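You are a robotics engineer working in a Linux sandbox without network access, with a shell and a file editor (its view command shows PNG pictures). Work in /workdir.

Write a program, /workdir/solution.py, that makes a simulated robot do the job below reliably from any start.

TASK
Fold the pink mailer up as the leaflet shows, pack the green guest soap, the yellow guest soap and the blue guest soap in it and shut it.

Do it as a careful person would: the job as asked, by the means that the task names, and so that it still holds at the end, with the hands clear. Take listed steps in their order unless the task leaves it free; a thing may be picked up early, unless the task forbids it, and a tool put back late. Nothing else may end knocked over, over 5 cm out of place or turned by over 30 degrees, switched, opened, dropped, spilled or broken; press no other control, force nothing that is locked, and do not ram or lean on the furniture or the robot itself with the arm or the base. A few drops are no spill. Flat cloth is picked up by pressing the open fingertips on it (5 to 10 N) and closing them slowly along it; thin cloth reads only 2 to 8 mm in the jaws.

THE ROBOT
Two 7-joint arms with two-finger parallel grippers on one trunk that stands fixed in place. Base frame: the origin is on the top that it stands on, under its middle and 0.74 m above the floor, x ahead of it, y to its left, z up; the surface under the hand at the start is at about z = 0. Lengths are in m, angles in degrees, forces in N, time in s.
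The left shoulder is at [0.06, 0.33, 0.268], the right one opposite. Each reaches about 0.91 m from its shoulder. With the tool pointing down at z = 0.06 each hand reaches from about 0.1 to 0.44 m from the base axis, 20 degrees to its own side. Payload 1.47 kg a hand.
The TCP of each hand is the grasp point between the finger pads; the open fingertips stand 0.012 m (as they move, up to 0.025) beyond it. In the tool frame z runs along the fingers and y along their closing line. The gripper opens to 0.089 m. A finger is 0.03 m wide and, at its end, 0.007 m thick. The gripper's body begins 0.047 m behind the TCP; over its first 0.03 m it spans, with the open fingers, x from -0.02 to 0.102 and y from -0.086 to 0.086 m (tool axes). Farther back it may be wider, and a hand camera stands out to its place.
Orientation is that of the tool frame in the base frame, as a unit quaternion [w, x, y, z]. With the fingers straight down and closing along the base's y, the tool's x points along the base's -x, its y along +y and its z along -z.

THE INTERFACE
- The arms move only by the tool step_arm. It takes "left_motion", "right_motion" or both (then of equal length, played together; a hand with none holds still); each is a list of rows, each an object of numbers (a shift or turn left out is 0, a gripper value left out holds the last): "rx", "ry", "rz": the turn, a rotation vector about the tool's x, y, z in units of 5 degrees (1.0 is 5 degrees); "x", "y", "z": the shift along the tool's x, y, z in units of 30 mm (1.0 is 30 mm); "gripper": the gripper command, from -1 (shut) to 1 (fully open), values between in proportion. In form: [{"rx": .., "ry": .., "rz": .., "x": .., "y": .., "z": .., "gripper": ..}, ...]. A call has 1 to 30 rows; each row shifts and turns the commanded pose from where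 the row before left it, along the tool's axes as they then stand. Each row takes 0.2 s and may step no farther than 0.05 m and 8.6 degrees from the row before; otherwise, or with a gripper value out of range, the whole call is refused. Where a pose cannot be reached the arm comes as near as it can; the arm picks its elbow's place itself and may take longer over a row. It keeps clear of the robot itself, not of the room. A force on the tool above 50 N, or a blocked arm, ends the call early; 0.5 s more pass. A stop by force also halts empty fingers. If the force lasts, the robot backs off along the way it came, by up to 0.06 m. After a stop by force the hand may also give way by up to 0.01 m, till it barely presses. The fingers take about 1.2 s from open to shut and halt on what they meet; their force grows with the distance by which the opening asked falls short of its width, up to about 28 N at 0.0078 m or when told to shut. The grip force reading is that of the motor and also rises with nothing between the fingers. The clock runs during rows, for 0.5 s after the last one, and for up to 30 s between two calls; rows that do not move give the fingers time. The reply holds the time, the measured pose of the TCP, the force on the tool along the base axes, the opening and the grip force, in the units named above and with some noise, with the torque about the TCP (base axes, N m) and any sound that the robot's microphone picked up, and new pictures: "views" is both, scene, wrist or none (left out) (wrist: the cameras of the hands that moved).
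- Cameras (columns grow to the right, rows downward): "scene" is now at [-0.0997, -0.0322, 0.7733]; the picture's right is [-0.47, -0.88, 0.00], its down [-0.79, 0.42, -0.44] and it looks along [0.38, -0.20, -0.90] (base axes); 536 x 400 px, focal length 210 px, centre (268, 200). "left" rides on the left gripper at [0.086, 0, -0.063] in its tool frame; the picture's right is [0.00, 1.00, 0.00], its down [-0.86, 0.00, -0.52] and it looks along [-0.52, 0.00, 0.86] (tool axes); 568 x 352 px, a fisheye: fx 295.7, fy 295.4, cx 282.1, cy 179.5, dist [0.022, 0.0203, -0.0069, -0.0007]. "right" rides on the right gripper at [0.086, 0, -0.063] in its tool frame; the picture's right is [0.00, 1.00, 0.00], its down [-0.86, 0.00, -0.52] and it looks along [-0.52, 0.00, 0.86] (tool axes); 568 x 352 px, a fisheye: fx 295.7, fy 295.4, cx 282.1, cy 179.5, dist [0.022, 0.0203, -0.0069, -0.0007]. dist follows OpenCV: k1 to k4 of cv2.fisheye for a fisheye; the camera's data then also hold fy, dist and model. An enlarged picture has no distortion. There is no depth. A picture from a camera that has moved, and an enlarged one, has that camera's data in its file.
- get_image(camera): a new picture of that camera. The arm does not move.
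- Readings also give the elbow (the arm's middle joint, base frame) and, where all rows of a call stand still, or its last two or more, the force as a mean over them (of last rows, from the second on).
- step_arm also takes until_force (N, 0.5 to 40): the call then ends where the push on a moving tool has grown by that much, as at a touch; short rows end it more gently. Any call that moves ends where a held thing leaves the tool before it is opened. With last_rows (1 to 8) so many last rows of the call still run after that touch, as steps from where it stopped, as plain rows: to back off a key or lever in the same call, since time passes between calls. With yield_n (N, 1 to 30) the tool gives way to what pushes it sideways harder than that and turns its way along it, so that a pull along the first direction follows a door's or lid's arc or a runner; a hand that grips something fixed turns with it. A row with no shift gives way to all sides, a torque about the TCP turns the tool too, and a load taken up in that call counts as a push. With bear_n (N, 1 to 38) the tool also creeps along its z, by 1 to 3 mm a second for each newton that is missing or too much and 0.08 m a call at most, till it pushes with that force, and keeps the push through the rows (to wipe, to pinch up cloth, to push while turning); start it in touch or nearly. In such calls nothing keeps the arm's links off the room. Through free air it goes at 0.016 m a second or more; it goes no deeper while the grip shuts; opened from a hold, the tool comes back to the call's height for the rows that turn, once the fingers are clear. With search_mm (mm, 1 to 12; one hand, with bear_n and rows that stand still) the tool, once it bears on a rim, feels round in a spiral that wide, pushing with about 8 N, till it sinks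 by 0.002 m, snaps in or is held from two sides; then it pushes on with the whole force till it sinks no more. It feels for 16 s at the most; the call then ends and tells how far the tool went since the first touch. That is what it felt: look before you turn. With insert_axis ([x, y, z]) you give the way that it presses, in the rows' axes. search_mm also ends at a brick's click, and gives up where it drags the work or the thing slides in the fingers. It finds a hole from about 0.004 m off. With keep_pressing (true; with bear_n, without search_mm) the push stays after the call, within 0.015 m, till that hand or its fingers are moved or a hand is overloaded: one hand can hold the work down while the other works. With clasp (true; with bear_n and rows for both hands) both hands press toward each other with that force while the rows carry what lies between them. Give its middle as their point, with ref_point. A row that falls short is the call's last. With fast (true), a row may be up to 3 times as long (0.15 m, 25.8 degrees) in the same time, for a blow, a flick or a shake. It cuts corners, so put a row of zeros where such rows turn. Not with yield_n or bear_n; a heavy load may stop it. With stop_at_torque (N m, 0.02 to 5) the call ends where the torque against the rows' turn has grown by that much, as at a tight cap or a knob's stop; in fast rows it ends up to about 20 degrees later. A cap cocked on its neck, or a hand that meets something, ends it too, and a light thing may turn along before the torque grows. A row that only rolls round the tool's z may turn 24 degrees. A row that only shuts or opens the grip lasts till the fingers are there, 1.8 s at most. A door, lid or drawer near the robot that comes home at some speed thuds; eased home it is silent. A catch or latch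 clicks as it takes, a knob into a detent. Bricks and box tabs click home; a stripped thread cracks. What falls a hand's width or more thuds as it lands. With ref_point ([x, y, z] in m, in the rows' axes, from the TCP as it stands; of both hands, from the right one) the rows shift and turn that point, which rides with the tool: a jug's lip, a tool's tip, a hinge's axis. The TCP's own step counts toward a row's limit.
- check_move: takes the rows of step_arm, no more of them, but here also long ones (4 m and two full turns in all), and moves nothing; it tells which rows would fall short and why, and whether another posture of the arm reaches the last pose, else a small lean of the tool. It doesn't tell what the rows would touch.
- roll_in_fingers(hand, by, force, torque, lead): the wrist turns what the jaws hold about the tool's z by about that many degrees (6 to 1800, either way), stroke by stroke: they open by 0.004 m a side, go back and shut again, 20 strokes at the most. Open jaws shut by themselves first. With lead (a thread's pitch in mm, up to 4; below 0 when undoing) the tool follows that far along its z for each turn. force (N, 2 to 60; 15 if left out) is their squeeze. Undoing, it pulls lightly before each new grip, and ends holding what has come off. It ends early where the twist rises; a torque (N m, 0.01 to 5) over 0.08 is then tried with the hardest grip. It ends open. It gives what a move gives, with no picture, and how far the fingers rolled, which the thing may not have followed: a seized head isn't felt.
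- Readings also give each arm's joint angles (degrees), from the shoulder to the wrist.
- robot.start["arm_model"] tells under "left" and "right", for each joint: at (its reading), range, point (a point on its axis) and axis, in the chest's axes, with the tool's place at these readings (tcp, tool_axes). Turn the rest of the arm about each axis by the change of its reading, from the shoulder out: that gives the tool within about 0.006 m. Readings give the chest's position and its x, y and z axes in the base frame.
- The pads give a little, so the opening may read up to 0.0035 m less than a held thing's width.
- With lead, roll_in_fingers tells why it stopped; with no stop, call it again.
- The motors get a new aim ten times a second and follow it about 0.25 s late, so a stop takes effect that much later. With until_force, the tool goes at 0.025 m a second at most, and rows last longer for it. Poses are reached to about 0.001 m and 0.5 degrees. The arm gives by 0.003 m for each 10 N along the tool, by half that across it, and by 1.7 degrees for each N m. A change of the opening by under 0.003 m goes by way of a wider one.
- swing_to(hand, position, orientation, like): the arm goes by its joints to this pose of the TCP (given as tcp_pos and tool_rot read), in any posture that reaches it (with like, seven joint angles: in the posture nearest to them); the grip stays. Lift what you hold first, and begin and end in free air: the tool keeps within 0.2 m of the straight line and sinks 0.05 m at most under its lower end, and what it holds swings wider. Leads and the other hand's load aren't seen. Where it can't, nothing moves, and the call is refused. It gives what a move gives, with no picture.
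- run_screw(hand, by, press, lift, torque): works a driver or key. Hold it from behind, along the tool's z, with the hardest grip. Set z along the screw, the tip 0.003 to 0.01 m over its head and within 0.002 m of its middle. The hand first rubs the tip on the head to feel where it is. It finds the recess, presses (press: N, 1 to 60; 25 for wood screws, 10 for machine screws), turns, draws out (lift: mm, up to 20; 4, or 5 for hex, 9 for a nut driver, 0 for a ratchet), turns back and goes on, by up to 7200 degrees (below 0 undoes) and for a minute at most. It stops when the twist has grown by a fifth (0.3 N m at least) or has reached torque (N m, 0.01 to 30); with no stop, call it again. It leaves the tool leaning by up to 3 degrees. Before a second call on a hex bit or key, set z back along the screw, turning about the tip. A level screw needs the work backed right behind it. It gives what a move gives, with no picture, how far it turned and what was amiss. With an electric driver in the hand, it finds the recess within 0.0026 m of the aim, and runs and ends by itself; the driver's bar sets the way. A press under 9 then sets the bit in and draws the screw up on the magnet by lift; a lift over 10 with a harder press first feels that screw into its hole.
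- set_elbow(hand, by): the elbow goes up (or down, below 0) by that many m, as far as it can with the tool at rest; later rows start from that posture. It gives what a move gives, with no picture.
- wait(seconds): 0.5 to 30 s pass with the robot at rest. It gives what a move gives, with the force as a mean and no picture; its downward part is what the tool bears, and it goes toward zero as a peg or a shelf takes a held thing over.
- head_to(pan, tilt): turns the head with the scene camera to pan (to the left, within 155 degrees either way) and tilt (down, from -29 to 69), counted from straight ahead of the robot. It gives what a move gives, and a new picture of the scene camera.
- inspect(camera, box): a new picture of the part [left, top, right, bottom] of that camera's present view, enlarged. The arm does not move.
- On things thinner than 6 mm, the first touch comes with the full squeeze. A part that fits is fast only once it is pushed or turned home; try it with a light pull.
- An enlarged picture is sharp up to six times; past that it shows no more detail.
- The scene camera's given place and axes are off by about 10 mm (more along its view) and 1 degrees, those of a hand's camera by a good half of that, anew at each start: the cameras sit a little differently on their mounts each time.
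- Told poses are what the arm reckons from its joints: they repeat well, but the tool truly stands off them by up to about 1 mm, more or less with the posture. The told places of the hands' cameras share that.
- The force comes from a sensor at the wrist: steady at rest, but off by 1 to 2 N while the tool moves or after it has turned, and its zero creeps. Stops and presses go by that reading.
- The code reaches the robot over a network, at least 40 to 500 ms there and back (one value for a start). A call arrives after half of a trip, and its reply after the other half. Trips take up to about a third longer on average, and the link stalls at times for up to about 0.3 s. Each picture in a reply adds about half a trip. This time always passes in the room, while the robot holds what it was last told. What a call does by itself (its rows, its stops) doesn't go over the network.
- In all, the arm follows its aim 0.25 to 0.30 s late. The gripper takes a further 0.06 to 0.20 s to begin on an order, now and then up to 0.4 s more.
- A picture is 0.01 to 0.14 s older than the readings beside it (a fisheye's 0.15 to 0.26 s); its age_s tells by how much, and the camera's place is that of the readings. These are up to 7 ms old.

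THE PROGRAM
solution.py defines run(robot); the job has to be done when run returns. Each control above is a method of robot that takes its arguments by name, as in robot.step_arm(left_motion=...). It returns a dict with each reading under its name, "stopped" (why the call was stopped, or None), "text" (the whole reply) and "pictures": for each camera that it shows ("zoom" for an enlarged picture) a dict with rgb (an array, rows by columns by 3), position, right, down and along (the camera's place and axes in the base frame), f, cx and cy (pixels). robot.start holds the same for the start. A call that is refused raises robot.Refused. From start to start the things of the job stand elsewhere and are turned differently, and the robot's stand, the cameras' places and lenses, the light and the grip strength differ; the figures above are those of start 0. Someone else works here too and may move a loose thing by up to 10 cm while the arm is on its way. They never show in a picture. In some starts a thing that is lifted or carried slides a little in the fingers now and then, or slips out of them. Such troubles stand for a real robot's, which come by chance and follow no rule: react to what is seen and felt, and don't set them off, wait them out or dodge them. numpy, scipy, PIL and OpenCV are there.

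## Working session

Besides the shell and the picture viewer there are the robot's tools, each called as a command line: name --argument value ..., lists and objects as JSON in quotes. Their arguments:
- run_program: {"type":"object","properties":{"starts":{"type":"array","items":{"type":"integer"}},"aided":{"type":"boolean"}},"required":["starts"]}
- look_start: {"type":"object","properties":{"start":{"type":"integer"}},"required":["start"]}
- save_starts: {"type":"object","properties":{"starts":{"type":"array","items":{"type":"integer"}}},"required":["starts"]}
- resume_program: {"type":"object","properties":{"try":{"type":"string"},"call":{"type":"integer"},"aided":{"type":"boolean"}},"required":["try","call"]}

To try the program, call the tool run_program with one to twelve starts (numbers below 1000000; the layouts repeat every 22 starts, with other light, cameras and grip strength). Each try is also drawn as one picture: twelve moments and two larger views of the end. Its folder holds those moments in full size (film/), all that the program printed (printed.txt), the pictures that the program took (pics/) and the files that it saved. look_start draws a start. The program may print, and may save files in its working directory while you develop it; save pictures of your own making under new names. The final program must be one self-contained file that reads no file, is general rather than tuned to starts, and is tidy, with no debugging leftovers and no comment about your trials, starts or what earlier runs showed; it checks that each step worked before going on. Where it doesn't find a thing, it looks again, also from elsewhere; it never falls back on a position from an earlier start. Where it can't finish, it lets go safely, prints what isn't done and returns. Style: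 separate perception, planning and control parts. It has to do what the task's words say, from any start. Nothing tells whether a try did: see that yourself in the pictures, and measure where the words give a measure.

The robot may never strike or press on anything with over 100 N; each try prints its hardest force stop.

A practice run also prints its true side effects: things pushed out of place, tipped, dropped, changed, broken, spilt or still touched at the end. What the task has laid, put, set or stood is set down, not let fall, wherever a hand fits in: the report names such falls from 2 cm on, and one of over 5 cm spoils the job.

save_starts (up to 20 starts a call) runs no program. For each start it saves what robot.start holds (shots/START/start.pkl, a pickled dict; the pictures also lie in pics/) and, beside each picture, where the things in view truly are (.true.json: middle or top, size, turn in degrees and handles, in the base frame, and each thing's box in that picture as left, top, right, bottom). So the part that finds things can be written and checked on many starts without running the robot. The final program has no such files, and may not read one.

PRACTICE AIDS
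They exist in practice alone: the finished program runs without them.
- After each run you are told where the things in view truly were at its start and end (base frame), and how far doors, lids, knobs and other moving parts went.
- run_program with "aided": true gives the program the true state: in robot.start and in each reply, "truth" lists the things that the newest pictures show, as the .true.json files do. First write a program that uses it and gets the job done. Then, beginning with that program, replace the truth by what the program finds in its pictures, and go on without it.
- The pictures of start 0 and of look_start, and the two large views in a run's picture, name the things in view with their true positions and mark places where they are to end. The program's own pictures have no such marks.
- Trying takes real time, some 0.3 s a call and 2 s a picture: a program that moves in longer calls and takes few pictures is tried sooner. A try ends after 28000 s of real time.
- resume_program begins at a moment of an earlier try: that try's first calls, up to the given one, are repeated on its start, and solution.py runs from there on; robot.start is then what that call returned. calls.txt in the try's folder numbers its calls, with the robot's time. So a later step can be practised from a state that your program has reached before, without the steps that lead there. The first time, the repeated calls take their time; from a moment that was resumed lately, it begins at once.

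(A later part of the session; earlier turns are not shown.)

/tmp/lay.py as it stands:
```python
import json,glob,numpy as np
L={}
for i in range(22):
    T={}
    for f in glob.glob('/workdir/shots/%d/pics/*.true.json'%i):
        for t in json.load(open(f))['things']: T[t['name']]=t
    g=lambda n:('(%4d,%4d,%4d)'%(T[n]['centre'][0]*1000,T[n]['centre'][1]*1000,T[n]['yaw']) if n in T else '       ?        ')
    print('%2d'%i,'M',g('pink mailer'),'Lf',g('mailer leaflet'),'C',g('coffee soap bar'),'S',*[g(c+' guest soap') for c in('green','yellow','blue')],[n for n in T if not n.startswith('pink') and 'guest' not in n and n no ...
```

```bash
cd /workdir && cat dev/dbg.py dev/p1.py dev/p2.py dev/cam.py dev/off.py
```

```text
np.set_printoptions(suppress=True,linewidth=200)
ARM_MODEL={'left': {'at': [35.08, -28.98, -16.81, 128.64, -8.18, 79.4, -158.2], 'range': [[-175.0, 175.0], [-116.0, 118.0], [-175.0, 175.0], [-3.0, 181.0], [-175.0, 175.0], [-95.0, 178.0], [-175.0, 175.0]], 'point': [[0.06, 0.33, 0.0], [0.06, 0.33, 0.0], [-0.0562, 0.4116, 0.2564], [-0.0115, 0.3987, 0.2807], [0.3183, 0.2788, 0.2931], [0.3183, 0.2788, 0.2931], [0.3889, 0.2505, 0.196]], 'axis': [[0.0, 0.0, -1.0], [0.5747, 0.8183, 0.0], [0.3965, -0.2784, -0.8748], [0.3431, 0.9288, -0.1401], [-0.9127, 0.3649, 0.1841], [0.3713, 0.9285, -0.0002], [0.0002, 0.0001, 1.0]], 'slides': [False, False, False, False, False, False, False], 'tcp': [0.3889, 0.2505, 0.0462], 'tool_axes': [[-1.0, 0.0, 0.0002], [0.0, 1.0, -0.0001], [-0.0002, -0.0001, -1.0]]}, 'right': {'at': [49.04, -19.2, -12.17, 121.69, -4.1, 77.13, -141.6], 'range': [[-175.0, 175.0], [-116.0, 118.0], [-175.0, 175.0], [-3.0, 181.0], [-175.0, 175.0], [-95.0, 178.0], [-175.0, 175.0]], 'point': [[0.06, -0.33, 0.0], [0.06, -0.33, 0.0], [-0.0032, -0.4028, 0.2767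], [0.037, -0.3734, 0.2936], [0.3154, -0.1595, 0.2928], [0.3154, -0.1595, 0.2928], [0.375, -0.1122, 0.1958]], 'axis': [[0.0, 0.0, 1.0], [-0.7551, 0.6556, 0.0], [-0.2156, -0.2484, 0.9444], [-0.6077, 0.7912, 0.0693], [0.7637, 0.6061, -0.2226], [-0.6217, 0.7833, -0.0004], [0.0004, -0.0001, -1.0]], 'slides': [False, False, False, False, False, False, False], 'tcp': [0.375, -0.1123, 0.046], 'tool_axes': [[-1.0, -0.0007, -0.0004], [-0.0007, 1.0, -0.0001], [0.0004, -0.0001, -1.0]]}}
class Dbg:
    def __init__(s,robot):
        s.r=robot; s.start=dict(robot.start); s.start.setdefault('arm_model',ARM_MODEL); s.Refused=robot.Refused; s.n=0; s.T={}
    def __getattr__(s,name):
        def f(**k):
            r=getattr(s.r,name)(**k); s.n+=1
            ex=[l for l in r['text'].split('\n') if not l.startswith(('t:','left_','right_','chest','head pan','stops so far','hardest','taken')) and 'joints allow' not in l and 'as much as was asked' not in l]
            if ex and name not in('head_to','inspect'): print('  #%d'%s.n,' | '.join(ex)[:240])
            return r
        return f
def tr(H,tag='',cams=('scene','left','right')):
    T={}
    for c in cams:
        r=H.call('get_image',camera=c); T.update({t['name']:t for t in r.get('truth',[])})
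        if c=='scene': H.scam=r['pictures']['scene']
    ab=lambda n:''.join(w[0] for w in n[12:].split()).upper()
    m=T.get('pink mailer')
    print('   T',tag,'#%d'%H.robot.n,(m['centre'],m['yaw'],m['tilt']) if m else None,' '.join(sorted('%s=%.0f'%(ab(n),t['now']) for n,t in T.items() if abs(t.get('now',0))>1.5)))
    H.T=T
    K={'pink mailer back wall':(0,51.5),'pink mailer front wall':(0,-51.5),'pink mailer right outer wall':(103.2,0),'pink mailer left outer wall':(-103.2,0)}
    P=[(K[n],T[n]['pivot']) for n in K if n in T]+([((0,0),m['centre'])] if m else [])
    for s in NAME:
        o=T.get('pink mailer %s outer wall'%NAME[s]); i=T.get('pink mailer %s inner wall'%NAME[s])
        if o: P.append(((s*(103.2+26.5*cos(o['now'])),0),o['centre']))
        if i and i['centre'][2]<0.003: P+=[((s*163.2,0),i['pivot']),((s*188.7,0),i['centre'])]
    if len(P)<2: return None
    A=np.array([p[0] for p in P],float); Q=np.array([p[1][:2] for p in P])*1000; a=A-A.mean(0); q=Q-Q.mean(0)
    yaw=math.degrees(math.atan2((a[:,0]*q[:,1]-a[:,1]*q[:,0]).sum(),(a*q).sum()))
    return Frame(*(Q.mean(0)-spin(yaw)@A.mean(0)),yaw)
def ang(H,n): return H.T['pink mailer '+n]['now']
def show(H,B,tag=''):
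    print(tag,'#%d'%H.robot.n,' '.join('%s %s F%s g%.1f'%(NAME[s][0],np.round(B.local(H.measured(s)),1).tolist(),np.round(np.r_[spin(-B.yaw)@H.force(s)[:2],H.force(s)[2]],1).tolist(),H.gap(s)) for s in NAME).replace(', ',','))
def joints(H): print('   J',*[np.round(H.last[NAME[s]+'_joint angles']).astype(int).tolist() for s in NAME])
def zoom(H,p,size=450):
    if not hasattr(H,'scam'): H.scam=H.call('get_image',camera='scene')['pictures']['scene']
    c=H.scam; d=np.array(p)/1000-c['position']; z=d@c['along']; u=c['cx']+c['f']*(d@c['right'])/z; v=c['cy']+c['f']*(d@c['down'])/z; w=c['f']*size/z/2000
    return H.call('inspect',camera='scene',box=[int(max(0,u-w)),int(max(0,v-w*.75)),int(min(535,u+w)),int(min(399,v+w*.75))])
def run(robot):
    H=Hands(Dbg(robot))
    try: main(H)
    except Trouble as e:
        import traceback; print('TROUBLE',e,[f.lineno for f in traceback.extract_tb(e.__traceback__)]); joints(H)
    H.call('head_to',pan=150,tilt=-20)
O1,O2=0,270
PAD=6.4
def up(p,dz): return p+np.array([0,0,dz,0,0,0,0])
def at_z(p,z): return np.r_[p[:2],z,p[3:]]
def mix(A,B,t): return Frame(*(A.xy+(B.xy-A.xy)*t),A.yaw+(B.yaw-A.yaw)*t)
def home(s,az): return np.array([260,-s*170,260,s*(az-90),0,0,0.])
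def over(H,goals,z=130):
    """rise, cross at height z, come down"""
    H.move({s:[at_z(H.aim[s],max(z,H.aim[s][2])),at_z(p,max(z,p[2])),p] for s,p in goals.items()}); H.settle(goals)
def touch(H,poses,level=0):
    H.move({s:[at_z(p,level+z) for z in (6,3.5,2,1,0,-1,-2)] for s,p in poses.items()})
    return {s:H.measured(s)[2]-level for s in poses}
def press(H,s,pose,force):
    zero=H.force(s)[2]
    H.move({s:[at_z(pose,z) for z in (8,6,5,4,3,2,1,-0.5,-2)]})
    felt=H.force(s)[2]-zero
    H.move({s:at_z(pose,max(-14,2.3-4.3*force/max(felt,8)))},pace=2)
def bear(H,s,pose,way,force,free=5):
    """land beside an edge, push on it; returns commanded pose, and how far the edge lay from where expected"""
    zero=H.force(s)[:2]@way
    start=at_z(pose,touch(H,{s:pose})[s]-0.6); depth=free+force/2.2
    for _ in range(4):
        H.move({s:[at_z(H.aim[s],start[2]),start+np.r_[way*depth,0,0,0,0,0]]},pace=2)
        felt=zero-H.force(s)[:2]@way; print('   bear',round(depth,1),round(felt,1))
        if felt>force-0.8: break
        depth+=(force-felt)/1.5
    return H.aim[s]-pose,(H.measured(s)-pose)[:2]@way-free
def clasp(H,B,L,back=0,lid=0):
    Y=51.5+53*cos(back)+99.8*cos(back+lid)+18.5; z0=53*sin(back)+99.8*sin(back+lid)-12
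    low=z0<5
    g=lambda F,s,X,z:F.pose(s,87.5+(PAD if low else 13.4)+X,Y,z,O2)
    for s in NAME:
        if abs(H.aim[s][3]-g(B,s,0,0)[3])>90: H.move({s:at_z(H.aim[s],max(150,H.aim[s][2]))}); H.swing(s,home(s,O2))
    over(H,{s:g(B,s,8,max(z0,10)) for s in NAME},z=z0+130)
    z={s:z0 for s in NAME}
    if low: z={s:v-1.2 for s,v in touch(H,{s:g(B,s,8,0) for s in NAME}).items()}
    H.move({s:[g(B,s,8,z[s]),g(B,s,-1.7,z[s])] for s in NAME},pace=3); show(H,B,'clasp')
    H.move({s:[g(mix(B,L,t),s,-1.7,z[s]) for t in np.linspace(0,1,6)[1:]] for s in NAME},pace=8); show(H,L,'moved')
    H.move({s:[g(L,s,2,z[s]),g(L,s,5,z[s]),g(L,s,8,z[s]+10),g(L,s,8,z[s]+70)] for s in NAME})
def lid_lift(H,B,h):
    l=-h
    hold=B.pose(h,75,-35,12,20,gap=WIDE)
    tip=lambda r,a,dz=0,lean=0,X=0:B.pose(l,X,51.5+r*cos(a),r*sin(a)+dz,O2,back=lean,at=(16,0,0))
    H.swing(h,home(h,20))
    over(H,{h:hold,l:tip(203,0,10)},z=200)
    z=touch(H,{l:tip(203,0)})[l]-0.5
    press(H,h,hold,19)
    H.move({l:[tip(203,0,z),tip(195,0,z)]},pace=2); show(H,B,'pre')
    r1=lambda a:194.5-2*(a/24)**2
    H.move({l:[tip(r1(a),a,z) for a in [0.5,1,2,3]+list(np.linspace(4,30,14))]}); show(H,B,'28')
    H.move({l:[tip(r1(a)+1,a,z) for a in (25,22,18,14)]+[tip(198,10),tip(204,6),tip(204,2.5,-8,0,30)]}); tr(H,cams=('scene',NAME[l]))
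    H.move({l:[tip(199,2.5,-8,0,30)]+[tip(195,a,np.interp(a,[2.5,15,50,70],[-8,-11,-5,-9]),min(22,(a-2.5)*2.5),30) for a in np.r_[2.5:40:3,40:96:5]]}); show(H,B,'105'); tr(H,cams=('scene',NAME[l]))
    H.move({l:[tip(196,a,-8,22,30) for a in range(85,45,-10)]+[tip(215,50,0,20,30),tip(260,60)]})
    H.move({h:[at_z(hold,20)]})
def edge_path(R,a,e):
    if a<90: return R*cos(a)+1.5*sin(a),1.5+R*sin(a)-1.5*cos(a)-e
    return (R-e)*cos(a)+1.5*sin(a),1.5+(R-e)*sin(a)-1.5*cos(a)
def front_wall(H,B,h):
    l=-h
    hold=B.pose(h,45,25,12,O2,gap=WIDE)
    def tip(R,a,e,dY=0):
        d,z=edge_path(R,a,e); return B.pose(l,72,-51.5-d-15+dY,z,90)
    H.swing(l,home(l,90))
    over(H,{h:hold,l:tip(53,0,-10,-5)},z=150)
    press(H,h,hold,27); show(H,B,'hold')
    way=spin(B.yaw)@[0,1]
    shift,off=bear(H,l,tip(53,0,0,-5),way,8.5); show(H,B,'pre'); dY=shift[:2]@way-5; z=shift[2]; print(dY,off,z)
    H.move({l:[tip(53,a,-z,dY*np.interp(a,[25,55],[1,0.6])) for a in np.r_[2:56:3]]}); show(H,B,'55'); tr(H,cams=('scene',NAME[l]))
    H.move({l:[tip(53,45,0,off),tip(53,35,0,0),tip(53,25,0,-5),tip(53,22,8,-5)]}); tr(H,cams=('scene',NAME[l]))
    H.move({l:[tip(53,a,8,off/2) for a in np.r_[22:143:8]]}); show(H,B,'142'); tr(H,cams=('scene',NAME[l]))
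    H.move({l:[tip(53,a,7) for a in np.r_[135:70:-12]]+[tip(53,70,-20)]}); H.move({h:at_z(hold,20)})
def back_over(H,B,h,rest):
    l=-h
    hold=B.pose(h,200,0,12,10,gap=WIDE)
    tip=lambda r,a,dz=0,lean=0,X=0:B.pose(l,X,51.5+r*cos(a),r*sin(a)+dz,O1,back=lean,at=(0,PAD,0))
    H.move({s:at_z(H.aim[s],150) for s in NAME})
    H.swing(h,home(h,20)); H.swing(l,home(l,20))
    over(H,{h:hold,l:tip(205,rest-4,-7,15)},z=230); joints(H)
    press(H,h,hold,19); show(H,B,'hold')
    H.move({l:[tip(195,a,-7,15) for a in np.r_[rest:90:6]]+[tip(188-(a-90)*.5,a,0,15) for a in np.r_[90:141:5]]}); show(H,B,'140'); tr(H,cams=('scene',NAME[h])); joints(H)
    H.move({l:[tip(100,137,0,15),tip(65,133,0,15)]},pace=15); show(H,B,'low'); tr(H,cams=('scene',NAME[h]))
    H.move({l:[tip(65,a,0,15) for a in (137,141,144)]}); show(H,B,'149'); tr(H,cams=('scene',NAME[h])); zoom(H,B.point(0,0,50))
    H.move({l:[tip(65,135,0,15),tip(100,130,0,15),tip(170,120,0,15),tip(180,105,0,15),tip(185,90,0,15),tip(195,80,0,15),tip(240,80,0,15)]},pace=15); H.move({h:at_z(hold,20)})
class Edge:
    """free edge of a flat flap, as one hand meets it"""
    def __init__(self,B,s,hinge,out,along,R,az,gap,depth,span):
        self.base=B.pose(s,*hinge,0,az,gap=gap); self.R,self.depth,self.span=R,depth,span
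        self.u,self.t=[np.r_[spin(B.yaw)@[s*v[0],v[1]],0] for v in (out,along)]
    def pose(self,a,push,corner=1,below=0,twist=5,roll=0,lean=0):
        side=self.t*corner*self.span/2
        p=self.base+np.r_[0,0,0,twist*np.cross(self.u,self.t)[2],(self.u*lean-self.t*roll)[:2],0]
        d=self.R*cos(a)+1.5*sin(a)-push-below*sin(lean); z=1.5+self.R*sin(a)-1.5*cos(a)-below*cos(lean)
        p[:3]+=self.u*d+side+[0,0,z]-tool_axes(p)@tool_axes(self.base).T@(side-self.u*self.depth)
        return p
def pry(H,B,s,E,force,extra,top,lean,rise=7,dbg=False):
    shift,off=bear(H,s,E.pose(0,-5),-E.u[:2],force); push=-shift[:3]@E.u-5; print('   edge off',round(off,1),'push',round(push,1))
    a1=math.degrees(math.asin(rise/E.R)); roll=math.degrees(math.asin((rise-0.5)/E.span))
    P=[[E.pose(a1*k,push+extra*min(1,2*k),roll=roll*k) for k in np.linspace(0.1,1,7)]]
    push+=extra
    P.append([E.pose(a1,push,1,0,2,roll),E.pose(a1,push,1,0,0,roll),E.pose(a1,push,-1,rise-0.5,-3,roll)])
    for ks in (np.linspace(0.05,0.3,6),np.linspace(0.35,0.6,4),np.linspace(0.7,1,4)):
        P.append([E.pose(a1+(top-a1)*k,push*np.interp(k,[0.4,1],[1,0.6]),-1,rise-0.5,-3,roll*max(0,1-2*k),lean*min(1,2.5*k)) for k in ks])
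    if not dbg: return H.move({s:sum(P,[])})
    for p in P: H.move({s:p}); show(H,B,'pry'); tr(H,cams=(NAME[s],))
def grip(H,gaps):
    H.move({s:np.r_[H.aim[s][:6],g] for s,g in gaps.items()})
def back_over(H,B,h,rest):
    l=-h
    hold=B.pose(h,200,0,12,O2,gap=18)
    tip=lambda r,a,dz=0,lean=0:B.pose(l,-20,51.5+r*cos(a),r*sin(a)+dz,O2,back=lean,at=(15,0,0))
    over(H,{h:hold,l:tip(203,rest-2,-7,0)},z=200); joints(H)
    press(H,h,hold,22); show(H,B,'hold')
    H.move({l:[tip(195,a,-7) for a in np.r_[rest:90:6]]+[tip(188-(a-90)*.5,a) for a in np.r_[90:141:5]]}); show(H,B,'140'); tr(H,cams=('scene',NAME[h]))
    H.move({l:[tip(100,137),tip(65,133)]},pace=15)
    H.move({l:[tip(65,a) for a in (137,141,144)]}); show(H,B,'149'); tr(H,cams=('scene',NAME[h]))
    H.move({l:[tip(65,135),tip(100,132),tip(170,125),tip(182,105),tip(187,90),tip(195,80),tip(240,80)]},pace=15); H.move({h:at_z(hold,70)})

def reset(H,s,az=O2):
    H.move({s:at_z(H.aim[s],240)}); H.swing(s,home(s,az))
def carry_tuck(H,s,B,L,back,lid):
    Y=51.5+53*cos(back)+125*cos(back+lid); z=53*sin(back)+125*sin(back+lid)
    g=lambda F,dz,gap:F.pose(s,0,Y,z+dz,180,back=90-back-lid,gap=gap)
    over(H,{s:g(B,0,40)},z=240); grip(H,{s:0}); print('gap',H.gap(s))
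    H.move({s:[g(B,2,0),g(L,2,0),g(L,0,0)]},pace=6); grip(H,{s:30}); H.move({s:g(L,60,30)})
def press(H,s,pose,force,brace=(0,0)):
    zero=H.force(s)
    H.move({s:[at_z(pose,z) for z in (8,6,5,4,3,2,1,-0.5,-2)]})
    felt=H.force(s)-zero; felt*=force/max(felt[2],8); k=force/max(H.force(s)[2]-zero[2],8)
    H.move({s:at_z(pose,max(-14,2.3-4.3*k))+np.r_[(felt[:2]+brace)/2.3,0,0,0,0,0]},pace=2)
    felt=H.force(s)-zero
    H.move({s:H.aim[s]+np.r_[(felt[:2]+brace)/2.3,max(-14.5-H.aim[s][2],(felt[2]-force)/3),0,0,0,0]},pace=2)
def release(H,s,pose,z=70):
    H.move({s:[at_z(pose,2),at_z(pose,6)]},pace=4); H.move({s:at_z(pose,z)})
def front_over(H,B,h,rest):
    l=-h
    hold=B.pose(h,38,9,12,O2,gap=WIDE)
    def tip(R,a,e,dY=0):
        d,z=edge_path(R,a,e); return B.pose(l,76,-51.5-d-15+dY,z,O2)
    over(H,{h:hold,l:tip(53,rest,18,-6)},z=220)
    press(H,h,hold,30,spin(B.yaw)@[0,-5])
    for aa in (np.r_[rest:136:6,138],[142],[146]):
        H.move({l:[tip(53,a,np.interp(a,[60,90],[18,8]),2) for a in aa]}); show(H,B,'142'); tr(H,cams=('scene',NAME[l]))
    H.move({l:[tip(53,a,7) for a in np.r_[135:70:-12]]+[tip(53,70,-20)]}); release(H,h,hold)

def ear_point(side,wall,ear,r,v,off=0):
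    """side -1 front, +1 back; r out from ear hinge, v up along wall, off: outward from ear mid-plane"""
    x=100+r*cos(ear)+off*sin(ear); n=r*sin(ear)-off*cos(ear)
    return np.array([x,side*(51.5+v*cos(wall)-n*sin(wall)),1.5+v*sin(wall)+n*cos(wall)])
import json, numpy as np, cv2
def load(fn):
    c=json.load(open(fn.replace('.png','.json'))); c={k:(np.array(v) if isinstance(v,list) else v) for k,v in c.items()}
    c['rgb']=cv2.imread(fn)[:,:,::-1].copy(); return c
def project(c,P):
    d=np.asarray(P,float)-c['position']; x,y,z=d@c['right'],d@c['down'],d@c['along']
    if c.get('model')=='fisheye':
        r=np.hypot(x,y)+1e-12; th=np.arctan2(r,z); k=c['dist']; t2=th*th
        s=th*(1+t2*(k[0]+t2*(k[1]+t2*(k[2]+t2*k[3]))))/r
        s=np.where(th<1.4,s,1e3)
    else: s=1/np.maximum(z,1e-6)
    return np.stack([c['cx']+c['f']*x*s,c['cy']+c.get('fy',c['f'])*y*s],-1)
def ray(c,uv):
    uv=np.asarray(uv,float); x=(uv[...,0]-c['cx'])/c['f']; y=(uv[...,1]-c['cy'])/c.get('fy',c['f'])
    if c.get('model')=='fisheye':
        rd=np.hypot(x,y)+1e-12; th=rd.copy(); k=c['dist']
        for _ in range(8):
            t2=th*th; th=rd/(1+t2*(k[0]+t2*(k[1]+t2*(k[2]+t2*k[3]))))
        s=np.sin(th)/rd; x,y,z=x*s,y*s,np.cos(th)
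    else: z=np.ones_like(x)
    d=x[...,None]*c['right']+y[...,None]*c['down']+z[...,None]*c['along']
    return d/np.linalg.norm(d,axis=-1,keepdims=True)
def onplane(c,uv,z):
    d=ray(c,uv); return c['position']+d*((z-c['position'][2])/d[...,2])[...,None]
def tri(obs):
    A=np.zeros((3,3));b=np.zeros(3)
    for c,uv in obs:
        d=ray(c,uv); M=np.eye(3)-np.outer(d,d); A+=M; b+=M@c['position']
    return np.linalg.solve(A,b)
# offline helpers: exec after ctl, dbg, model
ARM={s:Arm(ARM_MODEL[NAME[s]],np.array([0,0,0.2679])) for s in NAME}
def check(B,s,poses,angles,limit=8,skip=()):
    for p,A in zip(poses,angles):
        P=hand_points(p); L=np.c_[(P[:,:2]-B.xy)@spin(B.yaw),P[:,2]]; g=panel_gaps(L,A); q,ok=ARM[s].posture(p)
        print(np.round(B.local(p)).astype(int),np.round(p[3:6]).astype(int),' '.join('%s%s:%.0f'%((k,'',v) if isinstance(k,str) else (k[0],'+' if k[1]==s else '-',v)) for k,v in g.items() if v<limit and k not in skip),'| J',np.round(q[[0,3,4,5,6]]).astype(int),'' if ok else 'NO IK','mast %.0f'%mast_clearance(P) if mast_clearance(P)<15 else '')
```

```bash
cd /workdir && cat dev/p3.py dev/p4.py; python3 /tmp/lay.py
```

```text
def finger_on(B,s,point,normal,az,out=0,back=0,gap=0):
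    """pose whose fingertips touch the plane through point (own-side box axes) from the side of the normal"""
    pose=B.pose(s,*point,az,out,back,gap); n=np.r_[spin(B.yaw)@[s*normal[0],normal[1]],normal[2]]; R=tool_axes(pose)
    pose[:3]+=n*(15*abs(n@R[:,0])+(gap/2+PAD)*abs(n@R[:,1]))
    return pose
def ear_pose(B,s,side,wall,a,off=0,r=36,az=O2,out=0,back=0):
    p=ear_point(side,wall,a,r,22,1.5+off); n=ear_point(side,wall,a,0,0,1)-ear_point(side,wall,a,0,0,0)
    return finger_on(B,s,p,n,az,out,back)
def back_ear_path(B,s,wall,top=172):
    g=lambda a,off=0:ear_pose(B,s,1,wall,a,off,42,210,38,8)
    f=lambda a,off=0:ear_pose(B,s,1,wall,a,off,np.interp(a,[35,90],[50,36]),O2,0,np.interp(a,[35,90,158],[-22,-18,-22]))
    away=np.r_[-tool_axes(g(0))[:,2]*50,0,0,0,0]
    return ([(g(-8,6)+away,0),(g(-8,6),0)]+[(g(a),a) for a in range(0,65,8)],
      [(g(64,8),60),(B.pose(s,165,5,40,210,35,8),37),(B.pose(s,165,5,60,225,10,5),37),(B.pose(s,165,5,60,250,0,0),37),(B.pose(s,165,15,40,O2,0,-22),37),(f(32,7),37)],
      [(f(a),a) for a in np.r_[32:top:7,top]],[(f(a),a) for a in np.r_[top:95:-12]]+[(f(92,12),90),(B.pose(s,125,0,90,O2,0,-15),90)])
def front_ear_path(B,s,wall,top=172):
    g=lambda a,off=0:ear_pose(B,s,-1,wall,a,off)
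    return [(up(g(-12,8),70),0),(g(-12,8),0)]+[(g(a),a) for a in np.r_[0:top:7,top]],[(g(a),a) for a in np.r_[top:95:-12]]+[(g(92,12),90),(B.pose(s,125,-15,90,O2),90)]
def play(H,B,s,parts):
    for P in parts: H.move({s:[p for p,_ in P]}); show(H,B,'ear'); tr(H,cams=('scene',NAME[s])); joints(H)
def restore(H,B,s):
    tip=lambda r,a:B.pose(s,60,51.5+r*cos(a),r*sin(a),O2,at=(15,0,0))
    H.move({s:[at_z(H.aim[s],230),tip(245,65),tip(185,62)]}); H.move({s:[tip(185,a) for a in np.r_[66:100:4,100]]}); show(H,B,'lid'); tr(H,cams=('scene','left'))
    H.move({s:[tip(185,a) for a in np.r_[96:80:-4]]+[tip(230,82)]})
    f=lambda Y,z:B.pose(s,70,Y-15,z,O2)
    H.move({s:[f(-75,230),f(-75,42)]}); H.move({s:f(-50,42)},pace=5); show(H,B,'fw'); tr(H,cams=('scene',NAME[s])); H.move({s:[f(-58,42),f(-70,42),f(-70,80)]})
def side_lift(H,B,s):
    E=Edge(B,s,(103.2,-29),(1,0),(0,-1),111,O2,0,PAD,30)
    over(H,{s:up(E.pose(0,-5),10)},z=80); joints(H)
    pry(H,B,s,E,3.5,0,60,8,dbg=True)
    H.move({s:[E.pose(a,1,-1,7,0) for a in np.r_[64:96:5]]}); show(H,B,'95'); tr(H,cams=('scene',NAME[s]))
    H.move({s:[E.pose(a,1,-1,7,0) for a in np.r_[88:40:-8]]+[E.pose(42,-15,-1,0,0)]})
def roll_point(b,r=43):
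    t=(b-90)/2
    return 103.2-7*sin(t)+r*cos(b)+1.5*sin(b),54.5+7*cos(t)+r*sin(b)-1.5*cos(b)
def side_roll(H,B,s,Y=-10):
    G=50
    c=lambda X,z,g=G:B.pose(s,X,Y,z,O2,gap=g)
    far=lambda X,z:c(X+G/2+PAD,z)
    flap=lambda a,off=0:far(103.2+111*cos(a)+1.5+off,111*sin(a)-7)
    H.move({s:[up(flap(42,12),30)]}); grip(H,{s:G}); H.move({s:flap(42,12)})
    def st(tag): show(H,B,tag); tr(H,cams=('scene',NAME[s]))
    H.move({s:[flap(a) for a in range(42,92,6)]+[far(*roll_point(b)) for b in range(100,141,8)]}); st('140')
    H.move({s:[far(*roll_point(b,np.interp(b,[140,180],[43,47]))) for b in range(148,181,8)]}); st('180')
    H.move({s:[c(80.5,z) for z in (54,48,42,36)]}); st('205'); zoom(H,B.point(80,0,30),250)
    H.move({s:[c(81,z) for z in (31,27)]}); st('217')
    for g,z in ((38,21),(26,17),(14,15)):
        H.move({s:c(105.5-g/2,z,H.aim[s][6])},pace=4); grip(H,{s:g}); st('g%d'%g)
    H.move({s:c(99.7,15,14)}); grip(H,{s:0}); st('shut'); zoom(H,B.point(80,0,30),250)
    grip(H,{s:25}); st('open')
def ear_pose(B,s,side,wall,a,off=0,r=36,az=O2,out=0,back=0):
    p=ear_point(side,wall,a,r,np.interp(a,[70,130],[22,15 if side>0 else 8]),1.5+off); n=ear_point(side,wall,a,0,0,1)-ear_point(side,wall,a,0,0,0)
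    return finger_on(B,s,p,n,az,out,back)
def front_over(H,B,h,rest):
    l=-h
    hold=B.pose(h,45,16,12,O2,back=-6,gap=WIDE)
    def tip(a,e,dY=0):
        d,z=edge_path(53,a,e); return B.pose(l,70,-51.5-d-15+dY,z,O2)
    over(H,{h:hold,l:tip(rest,18,-6)},z=220)
    press(H,h,hold,30,spin(B.yaw)@[0,-5])
    H.move({l:[tip(a,np.interp(a,[60,90],[18,8]),2) for a in np.r_[rest:146:6,149]]}); H.wait(30); tr(H,cams=('scene',NAME[l]))
    H.move({l:[tip(a,7) for a in np.r_[140:70:-12]]+[tip(70,-20)]}); release(H,h,hold)
def back_over(H,B,h,rest):
    l=-h
    hold=B.pose(h,200,10,12,O2,gap=0)
    tip=lambda r,a,dz=0,lean=0:B.pose(l,-30,51.5+r*cos(a)+1.5*sin(a),1.5+r*sin(a)-1.5*cos(a)+dz,O2,back=lean,at=(15,0,0))
    over(H,{h:hold,l:tip(200,rest-4,-10,0)},z=230); joints(H)
    press(H,h,hold,25)
    H.move({l:[tip(195,a,-7) for a in np.r_[rest:90:6]]+[tip(188-(a-90)*.5,a) for a in np.r_[90:141:5]]})
    H.move({l:[tip(100,136),tip(65,131),tip(48,128)]},pace=15)
    H.move({l:[tip(48,a) for a in (134,140,146,150)]}); show(H,B,'149'); H.wait(30); tr(H,cams=('scene',NAME[h]))
    H.move({l:[tip(48,140),tip(48,130),tip(100,132),tip(170,125),tip(182,105),tip(187,90),tip(195,80),tip(240,80)]},pace=15); release(H,h,hold)
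def side_lift(H,B,s):
    E=Edge(B,s,(103.2,-29),(1,0),(0,-1),111,O2,0,PAD,30)
    over(H,{s:up(E.pose(0,-5),10)},z=80)
    pry(H,B,s,E,3.5,0,60,8)
    H.move({s:[E.pose(a,1,-1,7,0) for a in np.r_[64:96:5,88:40:-8]]+[E.pose(42,-15,-1,0,0)]})
def side_roll(H,B,s,hold,Y=-10):
    G=54
    c=lambda X,z,g=G:B.pose(s,X,Y,z,O2,gap=g)
    far=lambda X,z:c(X+G/2+PAD,z)
    flap=lambda a,off=0:far(103.2+111*cos(a)+1.5+off,111*sin(a)-7)
    H.move({s:[up(flap(42,12),30)]}); grip(H,{s:G}); H.move({s:flap(42,12)})
    def st(tag): show(H,B,tag); tr(H,cams=('scene',NAME[s]))
    H.move({s:[flap(a) for a in range(42,92,6)]+[far(*roll_point(b,np.interp(b,[100,180],[38,48]))) for b in range(100,181,8)]}); st('180')
    H.move({s:[c(82,z) for z in (54,48,42)]}); st('205'); release(H,-s,hold,20)
    for g,z in ((40,38),(28,33),(18,25),(13,13)):
        H.move({s:[c(105.5-g/2,H.aim[s][2]-1,H.aim[s][6]),c(105.5-g/2,H.aim[s][2]-2,g),c(105.5-g/2,z,g)]},pace=1.5); st('g%d'%g)
    H.move({s:c(99.7,12,12)}); grip(H,{s:0}); st('shut')
    H.move({s:c(99.7,5,0)},pace=2); st('down')
    grip(H,{s:25}); st('open')
def side_roll(H,B,s,Y=-24):
    G=54
    c=lambda X,z,g=G:B.pose(s,X,Y,z,O2,gap=g)
    far=lambda X,z:c(X+G/2+PAD,z)
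    flap=lambda a,off=0:far(103.2+111*cos(a)+1.5+off,111*sin(a)-7)
    H.move({s:[up(flap(42,12),30)]}); grip(H,{s:G}); H.move({s:flap(42,12)})
    def st(tag): show(H,B,tag); tr(H,cams=('scene',NAME[s]))
    H.move({s:[flap(a) for a in range(42,92,6)]+[far(*roll_point(b,np.interp(b,[100,180],[38,48]))) for b in range(100,181,8)]+[c(82,z) for z in (54,48,42)]})
    H.move({s:[c(86.5,41),c(86.5,40,38),c(86.5,7,38)]},pace=2.5); st('low')
    for g in (26,18,0):
        H.move({s:[c(105-max(g,10)/2,7,H.aim[s][6]),c(105-max(g,10)/2,7,g)]},pace=2.5)
    st('shut'); grip(H,{s:25}); H.move({s:c(99.7,70,25)}); grip(H,{s:0}); H.move({s:[c(97,62,0),c(97,51.5,0),c(97,62,0)]},pace=1.5); st('click')
    H.move({s:c(97,100,0)})
def restore(H,B,s):
    tip=lambda r,a:B.pose(s,60,51.5+r*cos(a),r*sin(a),O2,at=(15,0,0))
    H.move({s:[at_z(H.aim[s],230),tip(245,65),tip(185,62)]}); H.move({s:[tip(185,a) for a in np.r_[66:100:4,100]]})
    H.move({s:[tip(185,a) for a in np.r_[96:80:-4]]+[tip(230,82)]})
    f=lambda Y,z:B.pose(s,70,Y-15,z,O2)
    H.move({s:[f(-75,230),f(-75,42)]}); H.move({s:f(-50,42)},pace=5); H.move({s:[f(-58,42),f(-70,42),f(-70,120)]})
def touch(H,poses,level=0):
    H.move({s:[at_z(p,level+z) for z in np.r_[6,4,3,2.4:-2.1:-0.4]] for s,p in poses.items()})
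    return {s:H.measured(s)[2]-level for s in poses}
def pack(H,B,name,X):
    t=H.T[name+' guest soap']; c=np.array(t['centre'])*1000; s=LEFT if c[1]>0 else RIGHT
    b=math.degrees(math.atan2(*(c[:2]-H.arm[s].points[0][:2])[::-1])); az=b+(t['yaw']-b+90)%180-90
    S=Frame(c[0],c[1],az-90-s*180)
    g=lambda F,X,Y,z,gap:F.pose(s,s*X,Y-8,z,O2,back=-15,gap=gap)
    H.move({s:at_z(H.aim[s],240)}); grip(H,{s:70}); H.swing(s,g(S,0,0,240,70)); over(H,{s:g(S,0,0,40,70)},z=240)
    H.move({s:g(S,0,0,9,70)},pace=10); f0=H.force(s); H.move({s:g(S,0,0,9,38)}); H.wait(1); 
    H.move({s:g(S,0,0,60,38)}); H.wait(1); print('gap',H.gap(s),H.force(s)-f0)
    H.move({s:[g(S,0,0,240,38),g(B,X,-30,240,38),g(B,X,-30,90,38),g(B,X,6,75,38)]},pace=20); H.settle({s:g(B,X,6,75,38)})
    H.move({s:g(B,X,8,18,38)},pace=10); H.move({s:g(B,X,8,11.5,38)},pace=1.5); show(H,B,'set'); grip(H,{s:50})
    H.move({s:[g(B,X,4,40,50),g(B,X,-10,80,50),g(B,X,-40,120,50)]},pace=10); H.move({s:[at_z(H.aim[s],240),home(s,O2)]})
def lid_point(wall,lid,v,n=0):
    a=wall+lid
    return np.array([51.5+53*cos(wall)+v*cos(a)-n*sin(a),1.5+53*sin(wall)+v*sin(a)+n*cos(a)])
def wing_pose(B,s,wall,lid,w,off=0,r=37):
    q=lambda r,off:np.r_[92+r*cos(w)+off*sin(w),lid_point(wall,lid,66,r*sin(w)-off*cos(w))]
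    return finger_on(B,s,q(r,1.5+off),q(0,1)-q(0,0),O2,np.interp(w,[90,140],[15,0]),np.interp(w,[20,80],[0,-15]))
def wing_path(B,s,wall,lid,top):
    g=lambda w,off=0:wing_pose(B,s,wall,lid,w,off)
    return [(up(g(-8,8),60),0),(g(-8,8),0)]+[(g(w),w) for w in np.r_[0:top:7,top]],[(g(w),w) for w in np.r_[top:85:-12]]+[(g(80,12),80),(up(g(80,12),60),80)]
def wing(H,B,s,wall,lid,top):
    Y,z=lid_point(wall,lid,125)
    hold=lambda dz,gap:B.pose(-s,58,Y,z+dz,180,back=90-wall-lid,gap=gap)
    P=wing_path(B,s,wall,lid,top)
    over(H,{-s:hold(0,40)},z=240); grip(H,{-s:0}); print('gap',H.gap(-s))
    over(H,{s:P[0][0][0]},z=240); play(H,B,s,P[:1]); H.wait(5); play(H,B,s,P[1:])
    grip(H,{-s:30}); H.move({-s:hold(60,30)}); H.move({k:[at_z(H.aim[k],240),home(k,O2)] for k in NAME})
def tuck_point(wall,lid,tuck,u,off=0):
    a=wall+lid+tuck
    return lid_point(wall,lid,99.8)+[u*cos(a)+off*sin(a),u*sin(a)-off*cos(a)]
def wing(H,B,s,wall,lid,top):
    Y,z=lid_point(wall,lid,125); L=Frame(245,60*s,-90)
    hold=lambda F,dz,gap:F.pose(-s,58,Y,z+dz,180,back=90-wall-lid,gap=gap)
    P=wing_path(L,s,wall,lid,top)
    over(H,{-s:hold(B,0,40)},z=240); grip(H,{-s:0}); print('gap',H.gap(-s)); H.move({-s:hold(L,0,0)},pace=6); tr(H)
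    over(H,{s:P[0][0][0]},z=240); play(H,L,s,P[:1]); H.wait(5); play(H,L,s,P[1:])
    grip(H,{-s:30}); H.move({-s:hold(L,60,30)}); H.move({k:[at_z(H.aim[k],240),home(k,O2)] for k in NAME})
def prebend(H,B,s,wall,lid):
    def g(t,gap=0,dz=0):
        l=lid+min(t/2,8); Y,z=tuck_point(wall,l,t,14+dz)
        return B.pose(s,50,Y,z,180,back=90-wall-l-t,gap=gap)
    over(H,{s:g(1,40)},z=240); grip(H,{s:0})
    H.move({s:[g(t) for t in range(5,51,5)]}); show(H,B,'bent'); joints(H); tr(H)
    H.move({s:[g(t) for t in range(45,20,-5)]}); grip(H,{s:30}); H.move({s:g(25,30,60)})
def lead(H,B,s,wall,lid,tuck):
    hold=B.pose(-s,113.5,-25,56,O1)
    reset(H,-s,20); grip(H,{-s:0}); over(H,{-s:up(hold,10)},z=240); joints(H)
    H.move({-s:[up(hold,2),up(hold,-7)+np.r_[spin(B.yaw)@[-s*2,0],0,0,0,0,0]]},pace=1); show(H,B,'hold')
    def f(l,t,off=0):
        a=wall+l+t; lean=np.interp(a,[200,240],[15,0])
        if a<195: return B.pose(s,5,*tuck_point(wall,l,t,45.7,1.5+off),O2,back=-lean)
        return B.pose(s,5,*tuck_point(wall,l,t,30.7,1.5+off),O2,back=-lean,at=(-15,0,0))
    over(H,{s:up(f(lid,tuck),8)},z=240)
    way=[(lid,tuck),(lid+6,50),(lid+9,90),(35,90),(62,90),(59,98),(59,107),(65,107),(71,107)]
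    for a,b in zip(way,way[1:]):
        H.move({s:[f(*p) for p in np.linspace(a,b,9)]}); show(H,B,str(b)); tr(H,cams=('scene',NAME[s]))
    zoom(H,B.point(0,0,50),350)
    p=H.aim[s]+np.r_[spin(B.yaw)@[0,-16],1,0,0,0,0]; H.move({s:p},pace=3); H.move({s:up(p,70)}); tr(H)
    top=lambda l,off=0:B.pose(s,5,*lid_point(wall,l,80,-1.5-off),O2,at=(-15,0,0))
    H.move({s:[top(66,15)]+[top(l) for l in np.r_[68:94:2]]}); show(H,B,'shut'); tr(H); H.move({s:up(H.aim[s],80)}); tr(H); H.wait(30); tr(H)
    H.move({-s:up(hold,40)},pace=3); H.move({k:at_z(H.aim[k],240) for k in NAME}); H.move({s:home(s,O2)}); H.wait(30); tr(H); zoom(H,B.point(0,0,50),350)
def shut(H,B,s,wall,lid):
    hold=B.pose(-s,104.7,-3,56,O1,20,at=(-7,0,0))
    reset(H,-s,20); grip(H,{-s:0}); over(H,{-s:up(hold,10)},z=240); joints(H)
    H.move({-s:[up(hold,2),up(hold,-13.5)+np.r_[spin(B.yaw)@[-s*2,-1.5],0,0,0,0,0]]},pace=1); show(H,B,'hold')
    def g(t,gap=0,dz=0):
        Y,z=tuck_point(wall,lid,t,14+dz)
        return B.pose(s,-15,Y,z,180,back=90-wall-lid-t,gap=gap)
    over(H,{s:g(1,40)},z=240); grip(H,{s:0})
    H.move({s:[g(t) for t in range(5,56,5)]}); show(H,B,'bent'); joints(H); tr(H)
    H.move({s:[g(t) for t in range(50,25,-5)]}); grip(H,{s:30}); H.move({s:g(30,30,60)}); grip(H,{s:0}); tr(H); lid,tuck=ang(H,'lid'),ang(H,'tuck flap')
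    def f(l,t,off=0):
        a=wall+l+t; lean=np.interp(a,[200,240],[15,0])
        if a<195: return B.pose(s,-25,*tuck_point(wall,l,t,45.7,1.5+off),O2,back=-lean)
        return B.pose(s,-25,*tuck_point(wall,l,t,30.7,1.5+off),O2,back=-lean,at=(-15,0,0))
    over(H,{s:up(f(lid,tuck),8)},z=240)
    def go(way):
        for a,b in zip(way,way[1:]):
            H.move({s:[f(*p) for p in np.linspace(a,b,9)]}); show(H,B,str(b)); tr(H,cams=('scene',NAME[s]))
    go([(lid,tuck),(lid+3,55),(lid+5,100)]); H.move({s:[f(lid,t) for t in range(95,55,-8)]+[up(f(lid,60),30)]})
    top=lambda l,off=0,v=85:B.pose(s,-25,*lid_point(wall,l,v,-1.5-off),O2,at=(15 if l<45 else 15,0,0))
    top=lambda l,off=0:B.pose(s,-25,*(lid_point(wall,l,88,-1.5-off)),O2,at=(15,0,0))
    H.move({s:[up(top(lid,8),60),top(lid,8)]+[top(l) for l in np.r_[lid:72:4,72]]}); show(H,B,'lid'); tr(H)
    H.move({s:[top(l) for l in range(68,25,-4)]+[up(top(25),30)]}); tr(H); wall=90; lid,tuck=ang(H,'lid'),ang(H,'tuck flap')
    H.move({s:[up(f(lid,tuck),40),up(f(lid,tuck),8)]})
    go([(lid,tuck),(57,70),(57,90),(58,109),(64,109),(69,107)])
    zoom(H,B.point(0,0,50),350)
    p=H.aim[s]+np.r_[spin(B.yaw)@[0,-16],1,0,0,0,0]; H.move({s:p},pace=3); H.move({s:up(p,70)}); tr(H)
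    H.move({s:[top(66,25)]+[top(l) for l in np.r_[66:94:2]]}); show(H,B,'shut'); tr(H); H.move({s:up(H.aim[s],80)}); tr(H); H.wait(30); tr(H)
    H.move({-s:up(hold,40)},pace=3); H.move({k:at_z(H.aim[k],240) for k in NAME}); H.move({s:home(s,O2)}); H.wait(30); tr(H); zoom(H,B.point(0,0,50),350)
 0 M ( 106,-160, -77) Lf ( 506,-253, -82) C ( 378, 230, -92) S ( 140, 206,  92) ( 283,  79,  18) ( 159,-508, 170) []
 1 M ( 142,-131, -84) Lf ( 519, -49, -94) C ( 378, 280, -92) S ( 297, 123,  48) (  17, 218, 141) ( 250,-337,-127) []
 2 M ( 126,-131, -96) Lf ( 496,-241,-100) C ( 378, 230, -92) S ( 252, 125,-144) ( 136, 158, -82) ( 264,-462,  91) []
 3 M ( 146, 171,  92) Lf        ?         C        ?         S ( 164,-280, -13) ( 148,-144, 175) (  97, 501, -23) []
 4 M ( 107, 146, -87) Lf ( 484, 214, -82) C        ?         S ( 260, 403,-145) ( 159, 479, 163) ( 110,-174, -45) []
 5 M ( 141,-133,  71) Lf        ?         C (-128,-580,  88) S (  72,-490, -75) ( 227,-483,-163) ( 110, 125, -66) []
 6 M ( 114, 103, -91) Lf ( 476, 197, -96) C ( 378, 530, -92) S ( 219, 372,-147) ( 107, 474,-109) ( 333,-160, 132) []
 7 M ( 164,-118, 110) Lf        ?         C ( -78,-530,  88) S (  57,-512, 124) ( 176,-514, -63) (   2, 120, -82) []
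 8 M ( 124,  61, -96) Lf ( 491, -82, -93) C ( 378, 430, -92) S ( 289, 354,  83) ( 207, 347,  97) ( 171,-203,  -1) []
 9 M ( 110, 151, -95) Lf ( 456,  52,-100) C ( 378, 530, -92) S ( 214, 475,-135) (  58, 537, -12) ( 220, -76,-143) []
10 M ( 134,-137, -95) Lf ( 491,-228, -89) C ( 378, 230, -92) S ( 299, 117,-168) (  96, 170, -83) ( 257,-416, -81) []
11 M ( 153,-144, -93) Lf ( 501,-133, -91) C ( 378, 230, -92) S ( 267,  63, -88) (  94, 178,  68) ( 196,-431,-133) []
12 M ( 155, 151, -59) Lf ( 511, 195, -91) C ( 378, 630, -92) S ( 233, 556,-136) ( 130, 664,  79) ( 348, -21, -76) []
13 M ( 146,-118, -68) Lf ( 512,-210, -94) C ( 378, 230, -92) S ( 104, 143,  48) ( 284, 232, -72) ( 224,-389, -42) []
14 M ( 179,-127, 109) Lf        ?         C (-128,-480,  88) S (  94,-469,  63) ( 212,-416, -77) (  58, 168, 107) []
15 M ( 145, -91, -69) Lf ( 482,-213,-104) C ( 378, 230, -92) S ( 244, 174,  36) ( 104, 168, -33) ( 209,-464, -15) []
16 M ( 143, -45, -88) Lf ( 503, -93, -92) C ( 378, 330, -92) S ( 342, 171,-135) ( 182, 256,   6) ( 217,-326, 120) []
17 M ( 146,  -9, -96) Lf ( 503,  30, -81) C ( 378, 330, -92) S ( 308, 194,  11) ( 191, 273,-173) ( 370,-271,-147) []
18 M ( 125,  64, -83) Lf ( 493, 171, -97) C        ?         S ( 159, 512, -73) (  50, 492,-137) ( 275,-238, -85) []
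19 M ( 211, -78, 102) Lf        ?         C ( -28,-480,  88) S ( 201,-417,-145) ( 290,-405,  84) ( 225, 336,  30) []
20 M ( 134, 133, -98) Lf ( 494, 103, -91) C ( 378, 530, -92) S ( 178, 525, -72) ( 289, 393, 166) ( 284,-109, 164) []
21 M ( 133, 114, -84) Lf ( 468, 230, -79) C ( 378, 530, -92) S ( 255, 354,  51) ( 125, 482,  91) ( 272,-146, -18) []
```

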